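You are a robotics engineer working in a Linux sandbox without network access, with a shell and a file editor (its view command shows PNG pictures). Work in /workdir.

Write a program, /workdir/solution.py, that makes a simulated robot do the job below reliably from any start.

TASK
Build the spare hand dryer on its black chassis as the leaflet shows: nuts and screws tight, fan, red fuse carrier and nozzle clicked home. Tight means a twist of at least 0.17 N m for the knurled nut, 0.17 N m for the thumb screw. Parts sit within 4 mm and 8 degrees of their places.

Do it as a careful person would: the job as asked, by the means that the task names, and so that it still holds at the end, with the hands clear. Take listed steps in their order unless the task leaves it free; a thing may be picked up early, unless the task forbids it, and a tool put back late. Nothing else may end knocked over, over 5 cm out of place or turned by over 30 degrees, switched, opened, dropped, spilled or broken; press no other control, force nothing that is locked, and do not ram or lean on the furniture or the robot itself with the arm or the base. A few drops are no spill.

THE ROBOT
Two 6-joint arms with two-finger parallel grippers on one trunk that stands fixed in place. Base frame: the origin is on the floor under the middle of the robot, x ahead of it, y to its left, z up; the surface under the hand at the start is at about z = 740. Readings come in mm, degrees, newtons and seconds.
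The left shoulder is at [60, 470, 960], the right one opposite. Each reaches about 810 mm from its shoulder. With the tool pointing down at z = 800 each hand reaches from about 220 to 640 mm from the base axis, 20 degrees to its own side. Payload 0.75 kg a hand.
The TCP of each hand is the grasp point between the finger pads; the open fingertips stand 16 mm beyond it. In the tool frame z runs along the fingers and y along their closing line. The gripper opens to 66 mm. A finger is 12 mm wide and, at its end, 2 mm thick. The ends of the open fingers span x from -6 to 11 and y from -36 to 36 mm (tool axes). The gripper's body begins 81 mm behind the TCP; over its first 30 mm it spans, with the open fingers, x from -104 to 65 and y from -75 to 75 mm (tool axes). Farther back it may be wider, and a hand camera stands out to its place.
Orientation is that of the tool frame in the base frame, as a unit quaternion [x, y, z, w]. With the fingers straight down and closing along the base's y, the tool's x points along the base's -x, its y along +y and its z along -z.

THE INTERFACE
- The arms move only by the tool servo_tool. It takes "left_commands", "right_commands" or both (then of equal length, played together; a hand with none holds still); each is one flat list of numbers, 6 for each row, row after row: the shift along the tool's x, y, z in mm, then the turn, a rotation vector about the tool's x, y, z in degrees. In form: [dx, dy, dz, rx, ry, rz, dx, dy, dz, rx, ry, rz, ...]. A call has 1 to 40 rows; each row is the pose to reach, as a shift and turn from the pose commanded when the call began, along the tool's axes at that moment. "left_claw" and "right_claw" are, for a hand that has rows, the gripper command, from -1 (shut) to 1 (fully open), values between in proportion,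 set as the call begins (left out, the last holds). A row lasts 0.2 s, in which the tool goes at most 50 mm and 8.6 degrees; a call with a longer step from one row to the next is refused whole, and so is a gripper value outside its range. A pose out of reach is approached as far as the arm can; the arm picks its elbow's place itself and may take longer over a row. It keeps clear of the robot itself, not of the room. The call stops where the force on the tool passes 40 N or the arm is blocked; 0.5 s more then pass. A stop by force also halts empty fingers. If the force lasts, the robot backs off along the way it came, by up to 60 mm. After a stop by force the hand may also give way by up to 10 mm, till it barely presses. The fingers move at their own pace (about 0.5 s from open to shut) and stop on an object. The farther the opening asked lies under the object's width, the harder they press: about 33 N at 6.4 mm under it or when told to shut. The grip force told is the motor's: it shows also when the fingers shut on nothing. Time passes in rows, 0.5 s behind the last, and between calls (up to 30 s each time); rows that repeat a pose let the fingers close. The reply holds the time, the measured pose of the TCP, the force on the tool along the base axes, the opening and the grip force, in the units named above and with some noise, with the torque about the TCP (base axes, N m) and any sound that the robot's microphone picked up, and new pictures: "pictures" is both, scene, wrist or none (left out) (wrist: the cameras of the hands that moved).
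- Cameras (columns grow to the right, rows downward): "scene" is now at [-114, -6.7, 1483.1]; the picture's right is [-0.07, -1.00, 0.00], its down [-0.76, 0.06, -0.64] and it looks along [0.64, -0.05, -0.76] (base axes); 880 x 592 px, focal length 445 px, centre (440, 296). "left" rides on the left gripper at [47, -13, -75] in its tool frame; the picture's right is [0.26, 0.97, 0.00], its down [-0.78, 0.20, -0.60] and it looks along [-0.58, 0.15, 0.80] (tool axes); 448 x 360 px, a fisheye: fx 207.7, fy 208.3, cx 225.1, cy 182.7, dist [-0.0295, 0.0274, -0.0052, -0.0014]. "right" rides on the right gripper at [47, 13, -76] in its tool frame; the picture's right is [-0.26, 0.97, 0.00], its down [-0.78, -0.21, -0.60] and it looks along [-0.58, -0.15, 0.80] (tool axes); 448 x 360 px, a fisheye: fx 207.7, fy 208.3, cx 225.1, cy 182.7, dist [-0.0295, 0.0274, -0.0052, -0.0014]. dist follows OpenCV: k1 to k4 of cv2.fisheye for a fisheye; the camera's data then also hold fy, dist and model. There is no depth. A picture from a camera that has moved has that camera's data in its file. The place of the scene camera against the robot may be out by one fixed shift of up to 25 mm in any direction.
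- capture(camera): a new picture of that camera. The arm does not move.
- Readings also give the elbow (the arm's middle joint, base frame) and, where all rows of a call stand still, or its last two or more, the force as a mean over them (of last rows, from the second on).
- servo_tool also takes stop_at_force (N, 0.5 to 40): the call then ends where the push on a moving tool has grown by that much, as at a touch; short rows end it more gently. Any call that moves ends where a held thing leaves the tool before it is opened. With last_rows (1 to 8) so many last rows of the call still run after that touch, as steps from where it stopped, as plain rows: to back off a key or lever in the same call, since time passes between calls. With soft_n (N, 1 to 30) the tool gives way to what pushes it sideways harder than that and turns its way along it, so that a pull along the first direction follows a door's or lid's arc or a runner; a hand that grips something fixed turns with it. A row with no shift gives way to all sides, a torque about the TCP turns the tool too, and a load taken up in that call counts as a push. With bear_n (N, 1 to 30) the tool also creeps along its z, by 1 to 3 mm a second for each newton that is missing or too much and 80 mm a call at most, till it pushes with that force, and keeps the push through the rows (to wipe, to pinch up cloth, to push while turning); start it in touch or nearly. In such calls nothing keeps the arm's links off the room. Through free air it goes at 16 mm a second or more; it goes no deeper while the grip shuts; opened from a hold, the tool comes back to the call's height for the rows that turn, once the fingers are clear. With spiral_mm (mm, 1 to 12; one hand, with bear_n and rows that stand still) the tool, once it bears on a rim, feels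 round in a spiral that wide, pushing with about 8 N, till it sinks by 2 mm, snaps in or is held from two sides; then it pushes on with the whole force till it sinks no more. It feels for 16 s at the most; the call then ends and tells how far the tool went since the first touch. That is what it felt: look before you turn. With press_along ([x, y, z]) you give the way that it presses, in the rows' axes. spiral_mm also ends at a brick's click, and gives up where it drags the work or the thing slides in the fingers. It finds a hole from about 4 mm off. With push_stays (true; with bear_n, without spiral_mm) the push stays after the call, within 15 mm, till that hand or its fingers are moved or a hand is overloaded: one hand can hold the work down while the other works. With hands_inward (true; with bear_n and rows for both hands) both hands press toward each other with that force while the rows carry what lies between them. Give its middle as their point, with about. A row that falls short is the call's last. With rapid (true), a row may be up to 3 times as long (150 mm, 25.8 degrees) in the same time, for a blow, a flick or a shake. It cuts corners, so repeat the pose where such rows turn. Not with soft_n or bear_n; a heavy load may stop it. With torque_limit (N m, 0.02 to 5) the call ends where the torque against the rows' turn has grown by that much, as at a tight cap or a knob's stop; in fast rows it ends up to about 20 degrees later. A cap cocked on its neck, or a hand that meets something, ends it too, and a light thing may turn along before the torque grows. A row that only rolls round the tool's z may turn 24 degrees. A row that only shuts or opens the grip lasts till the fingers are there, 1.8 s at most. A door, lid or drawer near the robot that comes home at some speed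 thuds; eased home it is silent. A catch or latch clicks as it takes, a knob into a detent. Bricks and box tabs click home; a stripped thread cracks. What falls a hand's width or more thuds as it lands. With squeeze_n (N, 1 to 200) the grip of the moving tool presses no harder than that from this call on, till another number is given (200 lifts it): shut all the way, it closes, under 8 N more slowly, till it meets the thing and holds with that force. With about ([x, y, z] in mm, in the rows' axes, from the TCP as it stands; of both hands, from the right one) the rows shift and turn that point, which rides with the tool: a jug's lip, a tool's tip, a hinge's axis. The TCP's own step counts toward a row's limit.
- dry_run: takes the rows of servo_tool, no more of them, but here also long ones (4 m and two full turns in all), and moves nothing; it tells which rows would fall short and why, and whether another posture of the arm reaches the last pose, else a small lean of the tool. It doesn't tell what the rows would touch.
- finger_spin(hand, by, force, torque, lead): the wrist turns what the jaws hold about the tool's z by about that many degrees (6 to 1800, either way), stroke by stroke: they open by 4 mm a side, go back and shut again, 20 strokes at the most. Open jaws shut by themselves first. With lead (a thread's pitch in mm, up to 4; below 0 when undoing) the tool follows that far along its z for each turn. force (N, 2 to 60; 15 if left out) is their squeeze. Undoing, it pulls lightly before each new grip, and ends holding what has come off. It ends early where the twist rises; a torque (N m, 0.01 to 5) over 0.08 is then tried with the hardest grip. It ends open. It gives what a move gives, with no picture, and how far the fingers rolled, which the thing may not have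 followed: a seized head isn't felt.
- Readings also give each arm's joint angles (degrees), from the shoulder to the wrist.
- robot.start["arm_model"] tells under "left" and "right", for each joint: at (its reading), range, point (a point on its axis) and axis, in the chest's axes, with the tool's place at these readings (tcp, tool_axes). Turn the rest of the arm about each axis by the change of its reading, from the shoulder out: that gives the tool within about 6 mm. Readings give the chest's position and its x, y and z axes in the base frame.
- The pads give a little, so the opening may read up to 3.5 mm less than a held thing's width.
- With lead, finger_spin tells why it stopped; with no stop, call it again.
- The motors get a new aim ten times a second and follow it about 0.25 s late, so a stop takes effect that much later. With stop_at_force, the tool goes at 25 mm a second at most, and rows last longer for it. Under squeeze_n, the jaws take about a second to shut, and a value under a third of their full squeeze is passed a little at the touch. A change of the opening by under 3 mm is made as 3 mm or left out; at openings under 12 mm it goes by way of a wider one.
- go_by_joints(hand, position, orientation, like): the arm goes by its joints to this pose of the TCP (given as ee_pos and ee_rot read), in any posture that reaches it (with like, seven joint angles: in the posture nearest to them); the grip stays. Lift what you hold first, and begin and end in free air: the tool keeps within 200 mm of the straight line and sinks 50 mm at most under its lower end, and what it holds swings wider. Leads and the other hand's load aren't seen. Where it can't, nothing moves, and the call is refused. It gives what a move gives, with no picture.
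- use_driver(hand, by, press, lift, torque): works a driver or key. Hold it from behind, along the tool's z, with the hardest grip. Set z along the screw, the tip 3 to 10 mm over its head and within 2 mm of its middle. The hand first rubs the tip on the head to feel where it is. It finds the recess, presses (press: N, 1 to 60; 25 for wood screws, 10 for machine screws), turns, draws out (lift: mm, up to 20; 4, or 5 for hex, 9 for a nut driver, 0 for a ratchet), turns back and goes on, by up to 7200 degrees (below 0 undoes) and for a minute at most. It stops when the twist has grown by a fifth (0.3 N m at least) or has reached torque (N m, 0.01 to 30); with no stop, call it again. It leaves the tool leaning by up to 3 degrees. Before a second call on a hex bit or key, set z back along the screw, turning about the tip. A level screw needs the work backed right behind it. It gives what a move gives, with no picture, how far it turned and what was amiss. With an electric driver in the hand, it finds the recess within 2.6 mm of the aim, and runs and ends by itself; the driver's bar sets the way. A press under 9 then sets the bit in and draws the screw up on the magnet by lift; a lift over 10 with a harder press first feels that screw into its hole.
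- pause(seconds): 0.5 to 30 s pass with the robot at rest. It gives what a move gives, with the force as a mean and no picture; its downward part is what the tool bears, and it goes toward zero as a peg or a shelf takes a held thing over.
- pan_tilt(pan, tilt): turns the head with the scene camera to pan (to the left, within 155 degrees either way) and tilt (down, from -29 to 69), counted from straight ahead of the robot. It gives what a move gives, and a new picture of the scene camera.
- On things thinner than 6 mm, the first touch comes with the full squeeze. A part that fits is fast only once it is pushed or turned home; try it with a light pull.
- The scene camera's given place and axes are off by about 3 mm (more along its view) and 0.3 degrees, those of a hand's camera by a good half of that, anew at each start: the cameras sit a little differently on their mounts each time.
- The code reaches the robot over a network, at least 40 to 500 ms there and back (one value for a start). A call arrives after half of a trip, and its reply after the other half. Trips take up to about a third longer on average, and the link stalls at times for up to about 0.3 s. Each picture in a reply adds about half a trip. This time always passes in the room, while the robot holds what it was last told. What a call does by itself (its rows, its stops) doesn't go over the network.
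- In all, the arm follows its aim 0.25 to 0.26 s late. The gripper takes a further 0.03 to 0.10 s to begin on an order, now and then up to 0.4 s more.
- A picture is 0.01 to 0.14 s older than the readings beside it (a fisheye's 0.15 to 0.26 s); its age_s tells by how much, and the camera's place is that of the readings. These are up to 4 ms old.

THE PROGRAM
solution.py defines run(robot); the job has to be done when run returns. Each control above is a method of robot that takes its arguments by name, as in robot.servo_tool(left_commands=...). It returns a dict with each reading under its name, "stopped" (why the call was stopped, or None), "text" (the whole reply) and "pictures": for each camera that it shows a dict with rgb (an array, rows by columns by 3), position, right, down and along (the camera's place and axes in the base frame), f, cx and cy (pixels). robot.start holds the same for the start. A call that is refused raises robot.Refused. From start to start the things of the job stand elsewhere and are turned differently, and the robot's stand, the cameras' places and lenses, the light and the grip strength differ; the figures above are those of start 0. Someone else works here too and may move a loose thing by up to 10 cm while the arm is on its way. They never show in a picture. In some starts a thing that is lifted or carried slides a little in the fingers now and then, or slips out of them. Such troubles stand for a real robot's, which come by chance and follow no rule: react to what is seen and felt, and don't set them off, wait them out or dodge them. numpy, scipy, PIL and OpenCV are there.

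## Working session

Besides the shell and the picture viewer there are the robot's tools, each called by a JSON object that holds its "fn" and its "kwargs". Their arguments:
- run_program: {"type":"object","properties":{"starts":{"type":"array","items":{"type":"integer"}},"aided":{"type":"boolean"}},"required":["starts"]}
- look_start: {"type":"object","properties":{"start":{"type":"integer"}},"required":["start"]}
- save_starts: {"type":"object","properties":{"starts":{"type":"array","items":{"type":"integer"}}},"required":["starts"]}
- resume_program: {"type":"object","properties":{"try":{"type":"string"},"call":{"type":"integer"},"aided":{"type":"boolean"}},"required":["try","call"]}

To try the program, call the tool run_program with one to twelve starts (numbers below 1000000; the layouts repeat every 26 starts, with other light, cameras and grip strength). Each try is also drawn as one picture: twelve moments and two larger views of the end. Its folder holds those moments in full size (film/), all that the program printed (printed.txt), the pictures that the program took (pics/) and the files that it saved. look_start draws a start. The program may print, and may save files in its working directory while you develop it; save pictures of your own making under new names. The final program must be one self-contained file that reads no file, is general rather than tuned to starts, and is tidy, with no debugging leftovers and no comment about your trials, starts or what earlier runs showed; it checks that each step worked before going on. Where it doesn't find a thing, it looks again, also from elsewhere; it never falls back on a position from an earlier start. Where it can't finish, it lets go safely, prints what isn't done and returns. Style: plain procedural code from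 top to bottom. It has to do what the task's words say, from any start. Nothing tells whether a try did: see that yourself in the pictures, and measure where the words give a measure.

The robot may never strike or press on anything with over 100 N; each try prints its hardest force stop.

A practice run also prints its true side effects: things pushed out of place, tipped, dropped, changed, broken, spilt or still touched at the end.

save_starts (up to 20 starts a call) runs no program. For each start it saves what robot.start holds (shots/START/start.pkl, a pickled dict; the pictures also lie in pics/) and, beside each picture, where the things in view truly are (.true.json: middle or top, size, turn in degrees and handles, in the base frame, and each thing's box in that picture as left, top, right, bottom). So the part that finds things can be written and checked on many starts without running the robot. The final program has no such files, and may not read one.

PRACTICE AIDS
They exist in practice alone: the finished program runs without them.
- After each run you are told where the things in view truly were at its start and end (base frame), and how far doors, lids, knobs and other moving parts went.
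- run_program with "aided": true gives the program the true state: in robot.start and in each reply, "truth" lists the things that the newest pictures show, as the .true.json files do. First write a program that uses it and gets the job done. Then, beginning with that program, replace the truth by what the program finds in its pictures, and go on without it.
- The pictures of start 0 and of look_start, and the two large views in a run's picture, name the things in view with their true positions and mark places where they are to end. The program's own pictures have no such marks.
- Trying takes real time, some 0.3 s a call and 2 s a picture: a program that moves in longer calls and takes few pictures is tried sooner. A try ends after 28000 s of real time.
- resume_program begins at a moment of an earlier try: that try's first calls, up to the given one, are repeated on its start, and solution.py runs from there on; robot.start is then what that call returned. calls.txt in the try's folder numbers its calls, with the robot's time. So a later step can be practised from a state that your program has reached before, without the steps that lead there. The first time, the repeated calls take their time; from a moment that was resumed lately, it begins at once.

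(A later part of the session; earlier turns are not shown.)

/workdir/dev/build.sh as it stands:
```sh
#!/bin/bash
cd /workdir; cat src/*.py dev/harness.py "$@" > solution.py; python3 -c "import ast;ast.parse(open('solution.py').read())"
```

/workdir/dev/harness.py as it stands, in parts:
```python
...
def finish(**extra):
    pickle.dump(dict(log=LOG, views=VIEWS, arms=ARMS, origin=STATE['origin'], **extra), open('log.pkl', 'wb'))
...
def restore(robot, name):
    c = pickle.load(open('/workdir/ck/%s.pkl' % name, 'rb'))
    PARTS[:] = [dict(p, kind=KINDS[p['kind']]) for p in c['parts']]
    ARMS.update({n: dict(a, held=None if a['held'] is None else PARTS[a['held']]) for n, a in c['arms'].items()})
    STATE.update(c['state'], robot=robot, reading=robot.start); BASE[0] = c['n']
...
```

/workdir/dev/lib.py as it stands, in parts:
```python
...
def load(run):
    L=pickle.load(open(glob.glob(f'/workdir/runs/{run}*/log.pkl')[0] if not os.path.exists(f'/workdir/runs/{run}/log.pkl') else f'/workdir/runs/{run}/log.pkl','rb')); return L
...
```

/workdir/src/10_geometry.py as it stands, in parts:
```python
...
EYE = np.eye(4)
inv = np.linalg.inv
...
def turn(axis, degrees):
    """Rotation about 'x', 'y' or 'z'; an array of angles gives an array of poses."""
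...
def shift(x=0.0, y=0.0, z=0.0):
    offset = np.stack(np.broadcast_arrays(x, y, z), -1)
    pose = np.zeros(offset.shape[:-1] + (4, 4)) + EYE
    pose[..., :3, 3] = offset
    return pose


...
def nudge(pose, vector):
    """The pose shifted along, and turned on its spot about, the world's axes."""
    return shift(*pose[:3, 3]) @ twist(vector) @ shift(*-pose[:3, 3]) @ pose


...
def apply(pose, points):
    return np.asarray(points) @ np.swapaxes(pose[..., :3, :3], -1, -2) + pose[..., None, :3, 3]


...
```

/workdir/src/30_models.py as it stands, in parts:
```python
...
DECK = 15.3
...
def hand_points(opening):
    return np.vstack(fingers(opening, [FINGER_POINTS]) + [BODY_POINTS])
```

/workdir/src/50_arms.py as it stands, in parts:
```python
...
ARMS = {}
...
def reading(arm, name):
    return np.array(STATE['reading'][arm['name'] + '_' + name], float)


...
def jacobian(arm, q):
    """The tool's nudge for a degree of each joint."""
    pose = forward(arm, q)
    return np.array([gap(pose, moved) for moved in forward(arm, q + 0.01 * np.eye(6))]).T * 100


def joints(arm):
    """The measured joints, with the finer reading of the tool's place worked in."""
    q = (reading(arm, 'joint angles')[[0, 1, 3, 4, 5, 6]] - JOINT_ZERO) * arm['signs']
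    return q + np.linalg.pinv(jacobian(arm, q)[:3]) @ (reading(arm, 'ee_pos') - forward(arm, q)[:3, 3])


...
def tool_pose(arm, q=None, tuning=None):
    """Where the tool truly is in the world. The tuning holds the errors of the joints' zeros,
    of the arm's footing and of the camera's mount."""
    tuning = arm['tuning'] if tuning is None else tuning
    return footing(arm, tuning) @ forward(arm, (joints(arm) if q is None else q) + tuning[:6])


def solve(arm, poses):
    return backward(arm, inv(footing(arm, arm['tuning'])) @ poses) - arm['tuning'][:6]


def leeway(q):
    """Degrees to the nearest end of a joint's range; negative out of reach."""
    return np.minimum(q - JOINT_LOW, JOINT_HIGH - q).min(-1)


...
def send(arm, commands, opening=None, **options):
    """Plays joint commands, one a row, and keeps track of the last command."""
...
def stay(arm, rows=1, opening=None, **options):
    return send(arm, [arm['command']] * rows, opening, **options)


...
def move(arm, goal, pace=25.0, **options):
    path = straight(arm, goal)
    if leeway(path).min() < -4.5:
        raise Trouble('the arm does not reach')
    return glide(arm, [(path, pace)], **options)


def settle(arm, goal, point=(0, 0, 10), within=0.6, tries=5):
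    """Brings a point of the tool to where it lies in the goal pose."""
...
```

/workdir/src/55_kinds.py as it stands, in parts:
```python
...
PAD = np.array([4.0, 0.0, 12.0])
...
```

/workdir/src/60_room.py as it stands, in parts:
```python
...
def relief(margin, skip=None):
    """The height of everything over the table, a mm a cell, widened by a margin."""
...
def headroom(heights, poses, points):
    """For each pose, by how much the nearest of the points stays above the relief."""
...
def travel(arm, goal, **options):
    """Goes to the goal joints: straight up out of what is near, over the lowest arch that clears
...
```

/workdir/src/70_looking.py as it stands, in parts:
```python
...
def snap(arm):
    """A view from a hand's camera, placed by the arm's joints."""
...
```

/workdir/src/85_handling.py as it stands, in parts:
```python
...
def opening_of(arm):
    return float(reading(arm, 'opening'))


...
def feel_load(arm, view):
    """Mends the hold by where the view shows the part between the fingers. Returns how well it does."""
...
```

```bash
cd /workdir; cat dev/an8.py dev/an9.py dev/an10.py | cut -c1-200; for r in 006 007 008 009 011 012 013; do echo == $r; wc -l runs/${r}_start0/calls.txt; sed -n '/^def run/,$p' runs/${r}_start0/solution.py | head -22 | cut -c1-170; done
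```

```text
exec(open('/workdir/dev/edge0.py').read())
L=pickle.load(open('runs/006_start0/log.pkl','rb'))
caps=[r for n,k,r in L if n=='capture']
ims=[]
for i in (7,10):
    a=(255*(caps[i]['pictures']['right']['rgb']/255.)**.45).astype('u1')[100:360]
    a=cv2.resize(a,None,fx=3.5,fy=3.5,interpolation=cv2.INTER_CUBIC)
    for x in range(0,448,20): cv2.putText(a,str(x),(int(x*3.5)-8,10),0,.35,(255,0,0)); cv2.line(a,(int((x+.5)*3.5),12),(int((x+.5)*3.5),22),(255,0,0))
    for y in range(100,360,20):
        cv2.putText(a,str(y),(0,int((y-100)*3.5)+4),0,.35,(255,0,0))
        for x in range(0,448,20): cv2.circle(a,(int((x+.5)*3.5),int((y-99.5)*3.5)),1,(255,0,0),-1)
    ims.append(a)
out(np.vstack(ims))
exec(open('/workdir/dev/edge0.py').read())
L=pickle.load(open('runs/006_start0/log.pkl','rb'))
caps=[r for n,k,r in L if n=='capture']
r=caps[7]; c=r['pictures']['right']; X=inv(toolpose(r,'right'))@campose(c); print(lg(X))
F=[('tip+x',-1,(542,196),(668,1069)),('tip-x',-1,(567,246),(690,1120)),('base-x',-1,(492,795),(645,1720)),('hole',-1,(448,770),(612,1692)),('bump0',-1,(283,430),(443,1305)),('bump1',-1,(163,627),(326,
('tip+x',1,(1008,79),(861,1020)),('tip-x',1,(1015,148),(875,1085)),('base-x',1,(1262,718),(1068,1692)),('bump0',1,(1290,218),(993,1192)),('bump1',1,(1493,460),(1143,1495))]
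for n,s,a,b in F:
    A=np.zeros((3,3)); B=np.zeros(3)
    for u,o in (((a[0]/3.5-.5,a[1]/3.5+99.5),65.9),((b[0]/3.5-.5,(b[1]-910)/3.5+99.5),25.9)):
        d=X[:3,:3]@rays(c,np.array(u)); e=X[:3,3]-[0,s*o/2,0]; P=np.eye(3)-np.outer(d,d); A+=P; B+=P@e
    print(n,s,np.linalg.solve(A,B))
exec(open('/workdir/dev/edge0.py').read())
L=pickle.load(open('runs/006_start0/log.pkl','rb'))
h='right'; q0=ik(h,[420,-130,900],down(40,10))
A=np.array([r[h+'_joint angles'] for n,k,r in L[3:3+102]])[:,[0,1,3,4,5,6]]-q0
cmd=np.array(list(np.arange(0,2.1,.5))+list(np.arange(1.5,-2.1,-.5))+list(np.arange(-1.5,.1,.5)))
Cm=np.zeros((102,6))
for j in range(6): Cm[j*17:j*17+17,j]=cmd
W=np.array([r[h+'_wrist_force']+r[h+'_ft_torque'] for n,k,r in L[3:3+102]])
D=np.c_[np.radians(Cm-A),np.ones(102)]
B=np.linalg.lstsq(D,W,rcond=None)[0]; print(B.T, (W-D@B).std(0))
J=jac(h,q0); print(J); print(J.T@B.T)
print(J[:3].T@B.T[:3])
== 006
143 runs/006_start0/calls.txt
def run(robot):
    setup(robot)
    rng=np.random.default_rng(0)
    r=gbj('left',[330,330,950],down(0)); print(r['text'][:300])
    h='right'
    r=gbj(h,[420,-130,900],down(40,10)); print('gbj',qc(h),qc(h)-qm(h),r[h+'_joint angles'],r['clock'])
    q0=qc(h)
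    for j in range(6):
        o=[]
        for a in list(np.arange(0,2.1,.5))+list(np.arange(1.5,-2.1,-.5))+list(np.arange(-1.5,.1,.5)):
            q=q0.copy(); q[j]+=a; qrows(h,[q,q]); o.append((qm(h)-q0)[j])
        print('joint',j,np.array(o),'others',qm(h)-q0)
    B=np.array([.4,1.1,.9,.6,.6,.6])
    for k in range(8):
        q1=q0+rng.normal(size=6)*1
        Q=[q1]+[q1+B*a*(-1)**i for i,a in enumerate(np.linspace(1.4,.2,8)) for _ in range(1+k%2)]+[q1]
        r=qrows(h,Q); print('dither',qm(h)-q1,pose(h)[0]-CM[h][0],r[h+'_wrist_force'])
    r=call('pause',seconds=5); print('pause',qm(h)-q1)
    for hh in ('left','right'):
        gbj(hh,[400,-200*SG[hh],880],down(0,-20))
        for c in (1,.6,.2,-.2,-.6,-1,1):
            r=qrows(hh,[qc(hh)]*4,**{hh+'_claw':c}); print(c,r[hh+'_opening'],r[hh+'_grip_force'])
== 007
98 runs/007_start0/calls.txt
def run(robot):
    setup(robot)
    move('left',[300,380,1050],down(0))
    h='right'
    # leaflet
    for y,z in [(-150,930),(-150,850),(-230,930),(-230,860)]:
        for x in range(720,600,-10):
            R=down(20,50)
            if ik(h,[x,y,z],R) is not None: break
        move(h,[x,y,z],R,hold=1); call('capture',camera=h)
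    move(h,[400,-200,930],down(0))
    move(h,[434,-175,900],down(0),right_claw=-1); move(h,[434,-175,810],down(0)); 
    r=step(h,[0,45,0],stop_at_force=15,mm=3); print(r['text'].split('\n')[0], r['stopped'],pose(h)[0],r['right_wrist_force'])
    step(h,[0,-25,0]); step(h,[0,0,100],right_claw=1)
    call('capture',camera='scene')
    for tgt in [(328,-167,755),(348,-59,760),(360,-283,764),(360,-375,762)]:
        for yaw,pit in [(0,-20),(60,20)]: look(h,np.array(tgt)+[0,0,10],yaw,pit,125)
    move(h,[300,-380,1050],down(0))
    h='left'
    for tgt in [(497,47,756),(575,94,758),(646,109,756),(508,186,774),(500,246,775),(395,118,777),(317,250,777),(463,356,746)]:
        for yaw,pit in [(-10,-10),(-80,25)]: look(h,tgt,yaw,pit,150 if tgt[2]>770 else 125)
    move(h,[300,380,1050],down(0))
== 008
10 runs/008_start0/calls.txt
def run(robot):
    setup(robot)
    move('left',[300,380,1050],down(0))
    h='right'
    call('pan_tilt',pan=0,tilt=25)
    # tool held across the scene camera's view
    for yaw,pit,roll in [(90,60,0),(90,60,90),(90,60,-90),(90,60,170),(45,30,0),(45,30,160)]:
        R=down(yaw,pit)@rot('z',roll); p=np.array([230,60,1200])
        print(ik(h,p,R)); gbj(h,p,R); call('capture',camera='scene')
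    gbj(h,[330,-60,1000],down(0))
    for yaw in (0,90,170,-90):
        gbj(h,[330,-60,1000],down(yaw)); 
        gbj('left',[330,110,1060],down(-90,55)); call('capture',camera='left')
        gbj('left',[330,250,1060],down(-90,55))
    save()
== 009
27 runs/009_start0/calls.txt
def run(robot):
    setup(robot)
    move('left',[300,380,1050],down(0))
    h='right'
    call('pan_tilt',pan=0,tilt=25)
    # tool held across the scene camera's view
    for yaw,pit,roll in [(90,60,0),(90,60,90),(90,60,-90),(90,60,170)]:
        R=down(yaw,pit)@rot('z',roll); p=np.array([230,60,1200])
        print(ik(h,p,R)); gbj(h,p,R); call('capture',camera='scene')
    gbj(h,[330,-60,1000],down(0))
    for yaw in (0,90,170,-60):
        gbj(h,[330,-60,1000],down(yaw)); 
        gbj('left',[330,100,1060],down(-70,55)); call('capture',camera='left')
        gbj('left',[330,250,1060],down(-70,55))
    save()
== 011
100 runs/011_start0/calls.txt
def run(robot):
    D=[]
    try:
        wake(robot); A=list(ARMS.values())
        def both(cs):
            kw={}
            for a,c in zip(A,cs):
                kw[a['name']+'_commands']=untwist(inv(forward(a,a['command']))@forward(a,np.array(c))).ravel().tolist(); a['command']=c[-1]
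            r=call('servo_tool',**kw); D.append([len(cs[0]),r['clock']]+[np.r_[a['command'],joints(a),reading(a,'wrist_force'),reading(a,'ft_torque')] for a in A])
        for a,q in zip(A,[(-20,-35,40,20,60,30),(25,-60,90,-10,55,-100)]): glide(a,np.array([q],float))
        for size,n,rows in [(1,3,3),(-.15,16,1),(0,3,1),(.15,16,1),(0,2,10),(-.4,8,1),(.4,8,1),(-.4,8,4),(.4,8,4),(-1.5,2,1),(1.5,2,1),(-1.5,2,6),(1.5,2,6),(0,2,10)]:
            for k in range(n): both([np.linspace(a['command'],a['command']+size,rows+1)[1:] for a in A])
        rng=np.random.default_rng(0)
        for k in range(12):
            d=rng.normal(size=6)*.4
            both([a['command']+d+np.array([1,1.5,1.2,1,1,1])*(np.cos(np.arange(21)*np.pi/2)*np.linspace(1,0,21))[:,None]*.9 for a in A])
    except Exception: traceback.print_exc(file=sys.stdout)
    finish(D=D)
== 012
87 runs/012_start0/calls.txt
def run(robot):
    D=[]
    try:
        wake(robot); A=list(ARMS.values())
        def both(cs):
            kw={}
            for a,c in zip(A,cs):
                kw[a['name']+'_commands']=untwist(inv(forward(a,a['command']))@forward(a,np.array(c))).ravel().tolist(); a['command']=c[-1]
            r=call('servo_tool',**kw); D.append([len(cs[0]),r['clock']]+[np.r_[a['command'],joints(a),reading(a,'wrist_force'),reading(a,'ft_torque')] for a in A])
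        for a,q in zip(A,[(-20,-38,40,20,60,30),(25,-68,80,-10,55,-100)]): glide(a,np.array([q],float))
        for a in A: a['command']=a['command'].copy()
        both([a['command']+np.array([1,1.5,1.2,1,1,1])*(np.cos(np.arange(21)*np.pi/2)*np.linspace(1,0,21))[:,None]*.9 for a in A])
        for k in range(8): both([[a['command']+.01*(-1)**k] for a in A])
        for j in (0,1,2,4):
            for size,n in [(.25,9),(-.25,9)]:
                for k in range(n): both([[a['command']+size*np.eye(6)[j]] for a in A])
    except Exception: traceback.print_exc(file=sys.stdout)
    finish(D=D)
== 013
59 runs/013_start0/calls.txt
def run(robot):
    D=[]
    try:
        wake(robot); A=list(ARMS.values())
        def both(cs):
            kw={}
            for a,c in zip(A,cs):
                kw[a['name']+'_commands']=untwist(inv(forward(a,a['command']))@forward(a,np.array(c))).ravel().tolist(); a['command']=c[-1]
            r=call('servo_tool',**kw); D.append([len(cs[0]),r['clock']]+[np.r_[a['command'],joints(a),reading(a,'wrist_force'),reading(a,'ft_torque')] for a in A])
        for a,q in zip(A,[(-20,-38,40,20,60,30),(25,-68,80,-10,55,-100)]): glide(a,np.array([q],float))
        for a in A: a['command']=a['command'].copy()
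        both([a['command']+np.array([1,1.5,1.2,1,1,1])*(np.cos(np.arange(21)*np.pi/2)*np.linspace(1,0,21))[:,None]*.9 for a in A])
        for k in range(2): both([[a['command']+np.array([.5,1,0,0,0,0])] for a in A])
        for rows,size in [(2,.3),(5,.3),(10,.3),(20,.3),(30,.3)]:
            for k in range(10): both([np.linspace(a['command'],a['command']+size*np.array([.5,.25,0,0,0,0]),rows+1)[1:] for a in A])
    except Exception: traceback.print_exc(file=sys.stdout)
    finish(D=D)
```

```bash
cd /workdir; python3 - <<'E'
import pickle,numpy as np
np.set_printoptions(precision=2,suppress=True,linewidth=170)
D=pickle.load(open('runs/012_start0/log.pkl','rb'))['D']
for k,d in enumerate(D[:48]):
    a=d[3]; print(k,d[0],'cmd',a[:6]-D[0][3][:6],'q-cmd',a[6:12]-a[:6],'F',a[12:15])
D=pickle.load(open('runs/013_start0/log.pkl','rb'))['D']
for k,d in enumerate(D[2:]):
    if k%2: continue
    a=d[3]; print(k,d[0],'q-cmd',a[6:12]-a[:6])
E
```

```text
0 21 cmd [0. 0. 0. 0. 0. 0.] q-cmd [ 0.03  1.09  0.61  0.04 -0.27 -0.15] F [7.  2.9 1.1]
1 1 cmd [0.01 0.01 0.01 0.01 0.01 0.01] q-cmd [ 0.03  1.05  0.64  0.03 -0.31 -0.16] F [7.5 2.3 1.6]
2 1 cmd [0. 0. 0. 0. 0. 0.] q-cmd [ 0.06  1.05  0.67 -0.05 -0.28 -0.05] F [6.  2.8 0.9]
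3 1 cmd [0.01 0.01 0.01 0.01 0.01 0.01] q-cmd [ 0.05  1.04  0.66 -0.06 -0.29 -0.06] F [5.2 2.7 0.8]
4 1 cmd [0. 0. 0. 0. 0. 0.] q-cmd [ 0.06  1.03  0.7  -0.05 -0.29 -0.05] F [5.8 2.2 0.6]
5 1 cmd [0.01 0.01 0.01 0.01 0.01 0.01] q-cmd [ 0.05  1.02  0.69 -0.06 -0.3  -0.06] F [5.7 3.  0.7]
6 1 cmd [0. 0. 0. 0. 0. 0.] q-cmd [ 0.06  1.03  0.7  -0.05 -0.29 -0.05] F [5.4 1.6 1.2]
7 1 cmd [0.01 0.01 0.01 0.01 0.01 0.01] q-cmd [ 0.05  1.01  0.7  -0.06 -0.29 -0.06] F [5.3 2.7 0.7]
8 1 cmd [0. 0. 0. 0. 0. 0.] q-cmd [ 0.05  0.97  0.79 -0.06 -0.38 -0.05] F [4.5 2.6 0.3]
9 1 cmd [0.25 0.   0.   0.   0.   0.  ] q-cmd [-0.18  0.96  0.8  -0.15 -0.37  0.05] F [4.8 1.2 0.8]
10 1 cmd [0.5 0.  0.  0.  0.  0. ] q-cmd [-0.24  0.97  0.69 -0.06  0.43  0.15] F [-5.9 -3.1 -3.2]
11 1 cmd [0.75 0.   0.   0.   0.   0.  ] q-cmd [-0.38  0.98  0.66  0.05  0.3   0.15] F [-1.7 -2.4 -2. ]
12 1 cmd [1. 0. 0. 0. 0. 0.] q-cmd [-0.48  0.98  0.61  0.34  0.34 -0.35] F [-0.5 -0.3 -1.1]
13 1 cmd [1.25 0.   0.   0.   0.   0.  ] q-cmd [-0.43  0.98  0.63  0.34  0.35 -0.35] F [-0.8 -2.1 -2.1]
14 1 cmd [1.5 0.  0.  0.  0.  0. ] q-cmd [-0.35  1.    0.59  0.24  0.31 -0.15] F [-2.2 -2.3 -1.7]
15 1 cmd [1.75 0.   0.   0.   0.   0.  ] q-cmd [-0.43  0.97  0.68  0.13 -0.48 -0.15] F [6.5 2.8 1.4]
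16 1 cmd [2. 0. 0. 0. 0. 0.] q-cmd [-0.36  0.99  0.66  0.14  0.1  -0.15] F [-2.5 -1.6 -2.5]
17 1 cmd [2.25 0.   0.   0.   0.   0.  ] q-cmd [-0.32  0.98  0.67  0.03  0.21 -0.15] F [-0.6 -1.5 -1.7]
18 1 cmd [2. 0. 0. 0. 0. 0.] q-cmd [-0.08  0.98  0.64  0.23  0.19 -0.35] F [-1.9  0.  -1.2]
19 1 cmd [1.75 0.   0.   0.   0.   0.  ] q-cmd [ 0.15  0.94  0.69  0.33  0.14 -0.35] F [-2.6 -1.7 -2. ]
20 1 cmd [1.5 0.  0.  0.  0.  0. ] q-cmd [ 0.18  0.93  0.66  0.36  0.19 -0.35] F [-2.8 -0.6 -1.6]
21 1 cmd [1.25 0.   0.   0.   0.   0.  ] q-cmd [ 0.37  0.93  0.63  0.03  0.47 -0.35] F [-6.  -2.2 -3.6]
22 1 cmd [1. 0. 0. 0. 0. 0.] q-cmd [ 0.34  0.94  0.6   0.04  0.45 -0.35] F [-2.2  0.  -0.8]
23 1 cmd [0.75 0.   0.   0.   0.   0.  ] q-cmd [ 0.24  0.93  0.6   0.16  0.35 -0.35] F [-1.6  0.2  0.4]
24 1 cmd [0.5 0.  0.  0.  0.  0. ] q-cmd [ 0.2   0.93  0.6   0.23  0.25 -0.35] F [-1.2 -0.1 -0.7]
25 1 cmd [0.25 0.   0.   0.   0.   0.  ] q-cmd [ 0.3   0.96  0.57  0.24  0.12 -0.35] F [1.5 2.1 1.3]
26 1 cmd [0. 0. 0. 0. 0. 0.] q-cmd [ 0.33  0.96  0.56 -0.07  0.01 -0.25] F [2.9 2.3 0.4]
27 1 cmd [0.   0.25 0.   0.   0.   0.  ] q-cmd [ 0.32  0.72  0.56 -0.07  0.11 -0.25] F [-4.1 -1.8 -1.2]
28 1 cmd [0.  0.5 0.  0.  0.  0. ] q-cmd [ 0.32  0.46  0.58 -0.17  0.02 -0.15] F [-2.4 -0.9  2. ]
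29 1 cmd [0.   0.75 0.   0.   0.   0.  ] q-cmd [ 0.27  0.44  0.63 -0.05  0.35 -0.15] F [-8.  -4.2 -1.5]
30 1 cmd [0. 1. 0. 0. 0. 0.] q-cmd [ 0.27  0.28  0.58 -0.05  0.11 -0.15] F [-3.4 -0.9  2. ]
31 1 cmd [0.   1.25 0.   0.   0.   0.  ] q-cmd [ 0.28  0.3   0.61 -0.05  0.05 -0.15] F [-4.1 -1.6  0.9]
32 1 cmd [0.  1.5 0.  0.  0.  0. ] q-cmd [ 0.29  0.17  0.6  -0.04  0.14 -0.05] F [-2.1 -0.7  2.4]
33 1 cmd [0.   1.75 0.   0.   0.   0.  ] q-cmd [ 0.24  0.26  0.6   0.04 -0.08 -0.05] F [-4.2 -1.4  1.5]
34 1 cmd [0. 2. 0. 0. 0. 0.] q-cmd [ 0.26  0.18  0.6  -0.06 -0.17 -0.05] F [-2.4 -0.4  2. ]
35 1 cmd [0.   2.25 0.   0.   0.   0.  ] q-cmd [ 0.27  0.38  0.58 -0.35  0.2   0.25] F [-3.8 -3.1  1. ]
36 1 cmd [0. 2. 0. 0. 0. 0.] q-cmd [ 0.25  0.62  0.6  -0.36  0.22  0.25] F [-6.3 -3.1 -0.4]
37 1 cmd [0.   1.75 0.   0.   0.   0.  ] q-cmd [ 0.25  0.9   0.55 -0.26  0.07  0.25] F [2.9 1.7 1.5]
38 1 cmd [0.  1.5 0.  0.  0.  0. ] q-cmd [ 0.23  1.13  0.57 -0.16  0.09  0.25] F [-0.2  1.  -2.8]
39 1 cmd [0.   1.25 0.   0.   0.   0.  ] q-cmd [0.21 1.35 0.59 0.03 0.21 0.25] F [ 0.4  2.  -2.2]
40 1 cmd [0. 1. 0. 0. 0. 0.] q-cmd [0.21 1.58 0.57 0.03 0.21 0.25] F [ 4.   3.4 -2.5]
41 1 cmd [0.   0.75 0.   0.   0.   0.  ] q-cmd [ 0.22  1.71  0.5  -0.17  0.34  0.25] F [ 7.9  2.8 -1. ]
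42 1 cmd [0.  0.5 0.  0.  0.  0. ] q-cmd [ 0.23  1.84  0.54 -0.26  0.27  0.25] F [ 4.3  2.6 -3.7]
43 1 cmd [0.   0.25 0.   0.   0.   0.  ] q-cmd [ 0.22  1.67  0.52 -0.17  0.07  0.25] F [ 8.4  5.2 -1.6]
44 1 cmd [0. 0. 0. 0. 0. 0.] q-cmd [ 0.21  1.86  0.47 -0.17  0.28  0.25] F [ 5.   2.9 -3. ]
45 1 cmd [0.   0.   0.25 0.   0.   0.  ] q-cmd [ 0.23  1.73  0.26 -0.16  0.06  0.25] F [10.3  6.4  1.4]
46 1 cmd [0.  0.  0.5 0.  0.  0. ] q-cmd [ 0.18  1.69  0.21  0.02 -0.06  0.25] F [12.   5.5 -0.8]
47 1 cmd [0.   0.   0.75 0.   0.   0.  ] q-cmd [ 0.19  1.63  0.23 -0.18 -0.06  0.25] F [10.6  5.5  0. ]
0 1 q-cmd [-0.34  0.26  0.67  0.24  0.12 -0.05]
2 2 q-cmd [-0.47  0.24  0.65  0.23 -0.   -0.05]
4 2 q-cmd [-0.24  0.47  0.66 -0.16  0.21  0.05]
6 2 q-cmd [-0.24  0.53  0.6  -0.05  0.33  0.05]
8 2 q-cmd [-0.27  0.53  0.57 -0.17  0.33  0.15]
10 2 q-cmd [-0.37  0.46  0.52  0.14 -0.07  0.15]
12 5 q-cmd [-0.28  0.46  0.6   0.03  0.14  0.15]
14 5 q-cmd [-0.24  0.34  0.63 -0.05  0.05  0.15]
16 5 q-cmd [-0.35  0.51  0.59  0.14  0.01  0.15]
18 5 q-cmd [-0.33  0.53  0.64  0.25 -0.01  0.05]
20 5 q-cmd [-0.33  0.37  0.68  0.25 -0.18  0.05]
22 10 q-cmd [-0.26  0.4   0.77  0.04 -0.18  0.05]
24 10 q-cmd [-0.19  0.32  0.8   0.13 -0.18  0.05]
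26 10 q-cmd [-0.3   0.39  0.82  0.13 -0.14  0.05]
28 10 q-cmd [-0.22  0.33  0.9  -0.05 -0.49  0.15]
30 10 q-cmd [-0.28  0.25  0.95  0.14 -0.35  0.05]
32 20 q-cmd [-0.27  0.43  0.91  0.34 -0.15 -0.05]
34 20 q-cmd [-0.23  0.39  1.01  0.25 -0.35 -0.05]
36 20 q-cmd [-0.26  0.37  1.05  0.14 -0.5   0.05]
38 20 q-cmd [-0.14  0.3   1.17  0.05 -0.61  0.15]
40 20 q-cmd [-0.25  0.3   1.16  0.14 -0.61  0.15]
42 30 q-cmd [-0.07  0.6   0.98 -0.17  0.03  0.25]
44 30 q-cmd [-0.05  0.6   0.91 -0.05 -0.47  0.35]
46 30 q-cmd [-0.08  0.5   1.21 -0.17 -0.65  0.35]
48 30 q-cmd [-0.11  0.5   1.21 -0.08 -0.24  0.25]
50 30 q-cmd [-0.09  0.45  1.09 -0.07 -0.18  0.25]
```

```bash
cd /workdir; cat > dev/x6.py <<'E'
def hop(arm, goal, rows=1, still=2, **options):
    start, q = joints(arm), solve(arm, goal)
    lead = np.clip(np.clip(arm['command'] + arm['sag'] - start, -arm['play'], arm['play']) + (q - start) * 20, -arm['play'], arm['play'])
    c = q + lead - arm['sag']
    r = send(arm, list(np.linspace(arm['command'], c, rows + 1)[1:]) + [c] * still, **options)
    end = joints(arm)
    driven = (abs(lead) > 0.99 * arm['play']) & (abs(end - start) > 0.06)
    arm['sag'] = arm['sag'] + driven * 0.5 * (end + lead - arm['command'] - arm['sag'])
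    return r
def run(robot):
    try:
        restore(robot,'020_start0_154'); arm=ARMS['right']
        stay(arm,2,opening=0,squeeze_n=200); print(opening_of(arm),reading(arm,'grip_force'))
        T0=tool_pose(arm); up=shift(z=12)@T0; dn=shift(z=6)@T0
        err=lambda G:(apply(tool_pose(arm),PAD)-apply(G,PAD))[0]
        E={}
        for rep in range(10):
          for mode in ('hop','move'):
            f=(lambda G:hop(arm,G)) if mode=='hop' else (lambda G:(move(arm,G),stay(arm)))
            e=[]
            for k in range(4): f(up); e.append(err(up))
            f(dn); e.append(err(dn)); f(dn); e.append(err(dn))
            E.setdefault(mode,[]).append(e)
        for m in E: print(m,'\n',np.c_[np.mean(E[m],0),np.std(E[m],0)])
        settle(arm,shift(2,1.5)@T0,PAD); print('before',err(T0))
        down=(tool_pose(arm)[:3,:3].T@(0,0,-1)).tolist()
        r=stay(arm,2,bear_n=5,spiral_mm=4,press_along=down); print(r['text'][:400].split('clock')[0],r['clock'],err(T0),reading(arm,'wrist_force'))
        print(feel_load(arm,snap(arm)))
    except Exception: traceback.print_exc(file=sys.stdout)
    finish()
E
dev/build.sh dev/x6.py
```

```text
(no output)
```

{"fn": "resume_program", "kwargs": {"try": "020_start0", "call": 154}}

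```text
start 0: the program ran to its end; ended at 711 s after 188 calls; force stops 0; side effects: dryer mount is still touched; picture: runs/021_start0/film.png
truly, at the start (base frame, mm): motor middle [508.0, 186.0, 774.0], turned -6.0 degrees; dryer cover middle [547.0, -397.0, 802.0], turned -13.0 degrees; heater cassette middle [395.0, 118.0, 777.0], turned -90.0 degrees; sensor board middle [463.0, 356.0, 746.0], turned 15.0 degrees; air filter middle [317.0, 250.0, 777.0], turned -29.0 degrees; capacitor middle [500.0, 246.0, 775.0], turned -152.0 degrees; motor mount middle [328.0, -167.0, 755.0], turned -133.0 degrees; motor mount middle [337.0, 8.0, 755.0], turned 116.0 degrees; fan wheel middle [575.0, 94.0, 758.0], turned 167.0 degrees; fuse carrier middle [646.0, 109.0, 756.0], turned 141.0 degrees; nozzle middle [360.0, -375.0, 762.0], turned -90.0 degrees; knurled nut middle [627.0, 201.0, 756.0], turned -52.0 degrees; thumb screw middle [348.0, -59.0, 760.0], turned -27.0 degrees; knurled nut middle [497.0, 47.0, 756.0], turned -100.0 degrees; thumb screw middle [360.0, -283.0, 764.0], turned 90.0 degrees; grey work board middle [485.0, -70.0, 751.0], turned -90.0 degrees
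truly, at the end (base frame, mm): motor middle [508.0, 186.0, 774.0], turned -6.0 degrees; dryer cover middle [547.0, -397.0, 802.0], turned -13.0 degrees; heater cassette middle [395.0, 118.0, 777.0], turned -90.0 degrees; sensor board middle [463.0, 356.0, 746.0], turned 15.0 degrees; air filter middle [317.0, 250.0, 777.0], turned -28.0 degrees; capacitor middle [500.0, 246.0, 775.0], turned -152.0 degrees; motor mount middle [328.0, -167.0, 755.0], turned -133.0 degrees; motor mount middle [576.0, -120.0, 783.0], turned 4.0 degrees; fan wheel middle [575.0, 94.0, 758.0], turned 167.0 degrees; fuse carrier middle [646.0, 109.0, 756.0], turned 141.0 degrees; nozzle middle [360.0, -375.0, 762.0], turned -90.0 degrees; knurled nut middle [627.0, 201.0, 756.0], turned -52.0 degrees; thumb screw middle [348.0, -59.0, 760.0], turned -27.0 degrees; knurled nut middle [497.0, 47.0, 756.0], turned -100.0 degrees; thumb screw middle [360.0, -283.0, 764.0], turned 90.0 degrees; dryer chassis middle [520.0, -70.0, 795.0], turned -90.0 degrees
16.6 26.8
hop 
 [[-0.38 -0.01 -0.82  0.99  0.76  2.59]
 [ 0.59  0.01 -0.5   0.64  0.52  1.24]
 [-0.36 -0.32 -0.55  0.72  0.65  0.9 ]
 [ 0.23 -0.03  1.04  1.17  0.87  1.69]
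 [ 0.35  0.16  2.33  1.01  0.73  1.4 ]
 [ 0.15  0.08  0.9   0.58  0.52  1.17]]
move 
 [[-0.2  -0.24 -0.78  0.81  0.49  1.41]
 [ 0.19  0.04  0.53  0.75  0.62  1.15]
 [ 0.03 -0.06  0.31  0.88  0.82  1.19]
 [-0.01 -0.16 -0.28  0.73  0.72  1.93]
 [ 0.85  0.28  2.81  0.75  0.25  0.96]
 [ 0.38  0.23  0.28  0.64  0.49  1.87]]
before [ 2.31  2.02 -1.21]
#341 stopped: stopped in row 2 (right hand): it sank and bears again, or is held from two sides; the commanded pose is now the measured one
 709.6 [  8.69   8.7  -21.3 ] [ 2.4  1.8 -1.5]
   hold [-0.81 -0.05  0.55  0.   -8.69 -0.01] 0.6
0.6038890652792591
```

```bash
cd /workdir; cat > dev/x6.py <<'E'
def run(robot):
    try:
        restore(robot,'020_start0_154'); arm=ARMS['right']
        stay(arm,2,opening=0,squeeze_n=200); print(opening_of(arm),reading(arm,'grip_force'))
        goal=shift(46.1,-58.57,DECK)
        err=lambda: (apply(tool_pose(arm)@arm['hold'],(0,0,0))[0]-goal[:3,3])
        P=tool_pose(arm)@arm['hold']; G=nudge(P,np.r_[goal[:3,3]-P[:3,3],0,0,0])@inv(arm['hold'])
        tip=apply(arm['hold'],(0,0,0))[0]
        for rep in range(30):
            settle(arm,shift(z=31.5)@G,tip,1.0,3); e0=err()
            move(arm,shift(z=21)@G,5,free=False); stay(arm); e1=err()
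            print(rep,e0,e1,reading(arm,'wrist_force'),opening_of(arm))
            move(arm,shift(z=33)@tool_pose(arm)@shift()@EYE if 0 else shift(z=33-e1[2])@tool_pose(arm),5,free=False)
            if rep%10==9: snap(arm)
    except Exception: traceback.print_exc(file=sys.stdout)
    finish()
E
dev/build.sh dev/x6.py
```

```text
(no output)
```

{"fn": "resume_program", "kwargs": {"try": "020_start0", "call": 154}}

```text
start 0: the program ran to its end; ended at 659 s after 141 calls; force stops 0; side effects: dryer mount is still touched; picture: runs/022_start0/film.png
truly, at the start (base frame, mm): motor middle [508.0, 186.0, 774.0], turned -6.0 degrees; dryer cover middle [547.0, -397.0, 802.0], turned -13.0 degrees; heater cassette middle [395.0, 118.0, 777.0], turned -90.0 degrees; sensor board middle [463.0, 356.0, 746.0], turned 15.0 degrees; air filter middle [317.0, 250.0, 777.0], turned -29.0 degrees; capacitor middle [500.0, 246.0, 775.0], turned -152.0 degrees; motor mount middle [328.0, -167.0, 755.0], turned -133.0 degrees; motor mount middle [337.0, 8.0, 755.0], turned 116.0 degrees; fan wheel middle [575.0, 94.0, 758.0], turned 167.0 degrees; fuse carrier middle [646.0, 109.0, 756.0], turned 141.0 degrees; nozzle middle [360.0, -375.0, 762.0], turned -90.0 degrees; knurled nut middle [627.0, 201.0, 756.0], turned -52.0 degrees; thumb screw middle [348.0, -59.0, 760.0], turned -27.0 degrees; knurled nut middle [497.0, 47.0, 756.0], turned -100.0 degrees; thumb screw middle [360.0, -283.0, 764.0], turned 90.0 degrees; grey work board middle [485.0, -70.0, 751.0], turned -90.0 degrees
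truly, at the end (base frame, mm): motor middle [508.0, 186.0, 774.0], turned -6.0 degrees; dryer cover middle [547.0, -397.0, 802.0], turned -13.0 degrees; heater cassette middle [395.0, 118.0, 777.0], turned -90.0 degrees; sensor board middle [463.0, 356.0, 746.0], turned 15.0 degrees; air filter middle [317.0, 250.0, 777.0], turned -28.0 degrees; capacitor middle [500.0, 246.0, 775.0], turned -152.0 degrees; motor mount middle [328.0, -167.0, 755.0], turned -133.0 degrees; motor mount middle [568.0, -127.0, 806.0], turned 4.0 degrees; fan wheel middle [575.0, 94.0, 758.0], turned 167.0 degrees; fuse carrier middle [646.0, 109.0, 756.0], turned 141.0 degrees; nozzle middle [360.0, -375.0, 762.0], turned -90.0 degrees; knurled nut middle [627.0, 201.0, 756.0], turned -52.0 degrees; thumb screw middle [348.0, -59.0, 760.0], turned -27.0 degrees; knurled nut middle [497.0, 47.0, 756.0], turned -100.0 degrees; thumb screw middle [360.0, -283.0, 764.0], turned 90.0 degrees; dryer chassis middle [520.0, -71.0, 795.0], turned -90.0 degrees
16.6 26.8
0 [ 0.46  0.18 32.12] [ 0.28  0.43 20.84] [ 1.7 -0.2  3.3] 16.6
1 [-0.21  0.62 30.51] [ 0.73  0.89 24.4 ] [-12.5  -9.4   3.9] 16.6
2 [ 0.41 -0.11 30.42] [ 0.91  0.86 23.  ] [-3.3 -4.   2.9] 16.6
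3 [ 0.81 -0.01 32.12] [ 2.39  1.39 25.7 ] [-0.7 -2.2  5.3] 16.6
4 [ 0.36  0.17 35.12] [ 2.54  1.17 25.7 ] [-7.5 -5.2  4.8] 16.6
5 [-0.47  0.56 31.19] [ 0.72  1.07 24.4 ] [-2.1 -2.6  4.4] 16.6
6 [-0.27  0.4  33.31] [ 1.31  0.22 24.62] [-5.2 -3.3  4.5] 16.6
7 [ 0.49 -0.25 32.23] [ 1.47  1.21 25.19] [0.5 0.5 4.3] 16.6
8 [-1.8  -1.31 28.38] [ 0.41  0.67 22.4 ] [2.6 2.1 2.5] 16.6
9 [-0.43  0.07 30.79] [ 1.63  0.79 25.2 ] [-15.3 -10.6   4.1] 16.6
10 [-0.27 -0.03 32.19] [ 2.01  0.9  25.29] [-3.8 -4.2  4.5] 16.6
11 [-0.14  0.19 31.22] [ 2.73  0.32 25.62] [1.3 0.8 6.1] 16.6
12 [-0.5  -0.18 31.84] [ 2.11  1.25 25.11] [2.8 1.5 6.7] 16.6
13 [ 0.31 -0.02 30.42] [ 1.29  1.7  24.86] [0.6 1.3 4.4] 16.6
14 [ 0.55  0.22 33.11] [ 1.41  1.17 24.57] [-6.9 -5.5  3. ] 16.6
15 [ 0.41  0.08 33.22] [ 2.09  1.79 25.57] [0.1 1.3 4.9] 16.6
16 [ 0.6   0.59 31.89] [ 1.67  1.32 25.09] [1.8 0.7 3.5] 16.6
17 [ 0.57  0.79 31.72] [ 1.45  0.1  24.83] [1.9 1.8 5.4] 16.6
18 [-0.21 -0.52 31.72] [-0.43 -0.03 24.33] [-5.5 -3.9  3.1] 16.6
19 [-0.09 -0.51 31.15] [-0.76  0.05 21.84] [-3.9 -2.2  3.4] 16.6
20 [-0.23  0.46 31.79] [ 1.55  0.9  25.09] [4.7 2.7 5. ] 16.6
21 [ 0.31  0.39 32.52] [ 0.96  0.77 24.5 ] [-3.7 -3.   4.7] 16.6
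22 [-0.68 -0.15 31.23] [ 1.14  1.1  24.99] [-3.9 -2.9  5.9] 16.6
23 [ 0.21 -0.27 31.94] [-0.93  0.44 20.81] [-6.7 -3.2  2.5] 16.6
24 [ 0.65  0.53 30.61] [-1.31 -0.61 20.13] [-10.1  -6.8   2. ] 16.6
25 [ 0.31 -0.63 31.  ] [ 0.58 -0.6  24.93] [ 0.2 -0.8  6.6] 18.6
26 [-0.28 -0.79 31.14] [ 0.41  0.57 24.9 ] [-6.3 -4.9  5.1] 18.6
27 [ 0.09  0.22 32.51] [-0.67 -0.9  22.06] [-4.2 -3.3  2.7] 18.6
28 [-0.42  0.27 32.49] [ 0.68  0.53 25.11] [-0.1 -2.   5.1] 18.6
29 [-0.04  0.13 32.84] [ 0.54  0.35 24.71] [-8.  -5.3  5.4] 18.6
```

```bash
cd /workdir; cat > dev/x6.py <<'E'
def run(robot):
    D=[]
    try:
        restore(robot,'019_start0_133'); arm=ARMS['right']
        T=shift(115,-150,25)@turn('z',40)@turn('x',180)@turn('y',10)
        T=max([shift(-20,-150,35)@turn('z',a)@turn('x',180) for a in range(0,360,30)],key=lambda T:headroom(relief(5),(shift(z=-20)@T)[None],hand_points(0))[0]+min(leeway(solve(arm,T)),20))
        print(T)
        travel(arm,solve(arm,T),opening=0); move(arm,shift(z=-20)@T,5); stay(arm,2)
        c0=arm['command'].copy()
        def go(c):
            send(arm,list(np.linspace(arm['command'],c,4)[1:])+[c]*2); q=joints(arm); J=jacobian(arm,q)
            tau=J[:3].T@reading(arm,'wrist_force')/1000*57.3+J[3:].T@reading(arm,'ft_torque')
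            D.append((c,q,tau,apply(tool_pose(arm),PAD)[0],reading(arm,'wrist_force')))
        base=c0+[0,3.5,1.7,0,0,0]
        for f in np.linspace(0,1,8): go(c0+(base-c0)*f)
        for j,s in enumerate([1,1,1,1.5,1.5,1.5]):
            for a in [.5,1,.5,0,-.5,-1,-.5,0]: go(base+np.eye(6)[j]*a*s)
        go(c0); move(arm,T)
    except Exception: traceback.print_exc(file=sys.stdout)
    finish(D=D)
E
dev/build.sh dev/x6.py
```

```text
(no output)
```

{"fn": "resume_program", "kwargs": {"try": "019_start0", "call": 133}}

```text
start 0: the program ran to its end; ended at 516 s after 61 calls; force stops 6, the hardest at 45 N; side effects: none; picture: runs/023_start0/film.png
truly, at the start (base frame, mm): motor middle [508.0, 186.0, 774.0], turned -6.0 degrees; dryer cover middle [547.0, -397.0, 802.0], turned -13.0 degrees; heater cassette middle [395.0, 118.0, 777.0], turned -90.0 degrees; sensor board middle [463.0, 356.0, 746.0], turned 15.0 degrees; air filter middle [317.0, 250.0, 777.0], turned -29.0 degrees; capacitor middle [500.0, 246.0, 775.0], turned -152.0 degrees; motor mount middle [328.0, -167.0, 755.0], turned -133.0 degrees; motor mount middle [337.0, 8.0, 755.0], turned 116.0 degrees; fan wheel middle [575.0, 94.0, 758.0], turned 167.0 degrees; fuse carrier middle [646.0, 109.0, 756.0], turned 141.0 degrees; nozzle middle [360.0, -375.0, 762.0], turned -90.0 degrees; knurled nut middle [627.0, 201.0, 756.0], turned -52.0 degrees; thumb screw middle [348.0, -59.0, 760.0], turned -27.0 degrees; knurled nut middle [497.0, 47.0, 756.0], turned -100.0 degrees; thumb screw middle [360.0, -283.0, 764.0], turned 90.0 degrees; grey work board middle [485.0, -70.0, 751.0], turned -90.0 degrees
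truly, at the end (base frame, mm): motor middle [508.0, 186.0, 774.0], turned -6.0 degrees; dryer cover middle [547.0, -397.0, 802.0], turned -13.0 degrees; heater cassette middle [395.0, 118.0, 777.0], turned -90.0 degrees; sensor board middle [463.0, 356.0, 746.0], turned 15.0 degrees; air filter middle [317.0, 250.0, 777.0], turned -28.0 degrees; capacitor middle [500.0, 246.0, 775.0], turned -152.0 degrees; motor mount middle [328.0, -167.0, 755.0], turned -133.0 degrees; motor mount middle [337.0, 8.0, 755.0], turned 116.0 degrees; fan wheel middle [575.0, 94.0, 758.0], turned 167.0 degrees; fuse carrier middle [646.0, 109.0, 756.0], turned 141.0 degrees; nozzle middle [360.0, -375.0, 762.0], turned -90.0 degrees; knurled nut middle [627.0, 201.0, 756.0], turned -52.0 degrees; thumb screw middle [348.0, -59.0, 760.0], turned -27.0 degrees; knurled nut middle [497.0, 47.0, 756.0], turned -100.0 degrees; thumb screw middle [360.0, -283.0, 764.0], turned 90.0 degrees; grey work board middle [485.0, -70.0, 751.0], turned -90.0 degrees
[[   0.5     0.87    0.    -20.  ]
 [   0.87   -0.5    -0.   -150.  ]
 [   0.      0.     -1.     35.  ]
 [   0.      0.      0.      1.  ]]
#154 stopped: stopped in row 4 (right hand): the force on the tool passed its limit at 40 N (the readings are from after the stop); the commanded pose is now the measured one
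#155 stopped: stopped in row 5 (right hand): the force on the tool passed its limit at 40 N (the readings are from after the stop); the commanded pose is now the measured one
#161 stopped: stopped in row 5 (right hand): the force on the tool passed its limit at 42 N (the readings are from after the stop); the commanded pose is now the measured one
#162 stopped: stopped in row 5 (right hand): the force on the tool passed its limit at 42 N (the readings are from after the stop); the commanded pose is now the measured one
#181 stopped: stopped in row 5 (right hand): the force on the tool passed its limit at 43 N (the readings are from after the stop); the commanded pose is now the measured one
#182 stopped: stopped in row 5 (right hand): the force on the tool passed its limit at 45 N (the readings are from after the stop); the commanded pose is now the measured one
```

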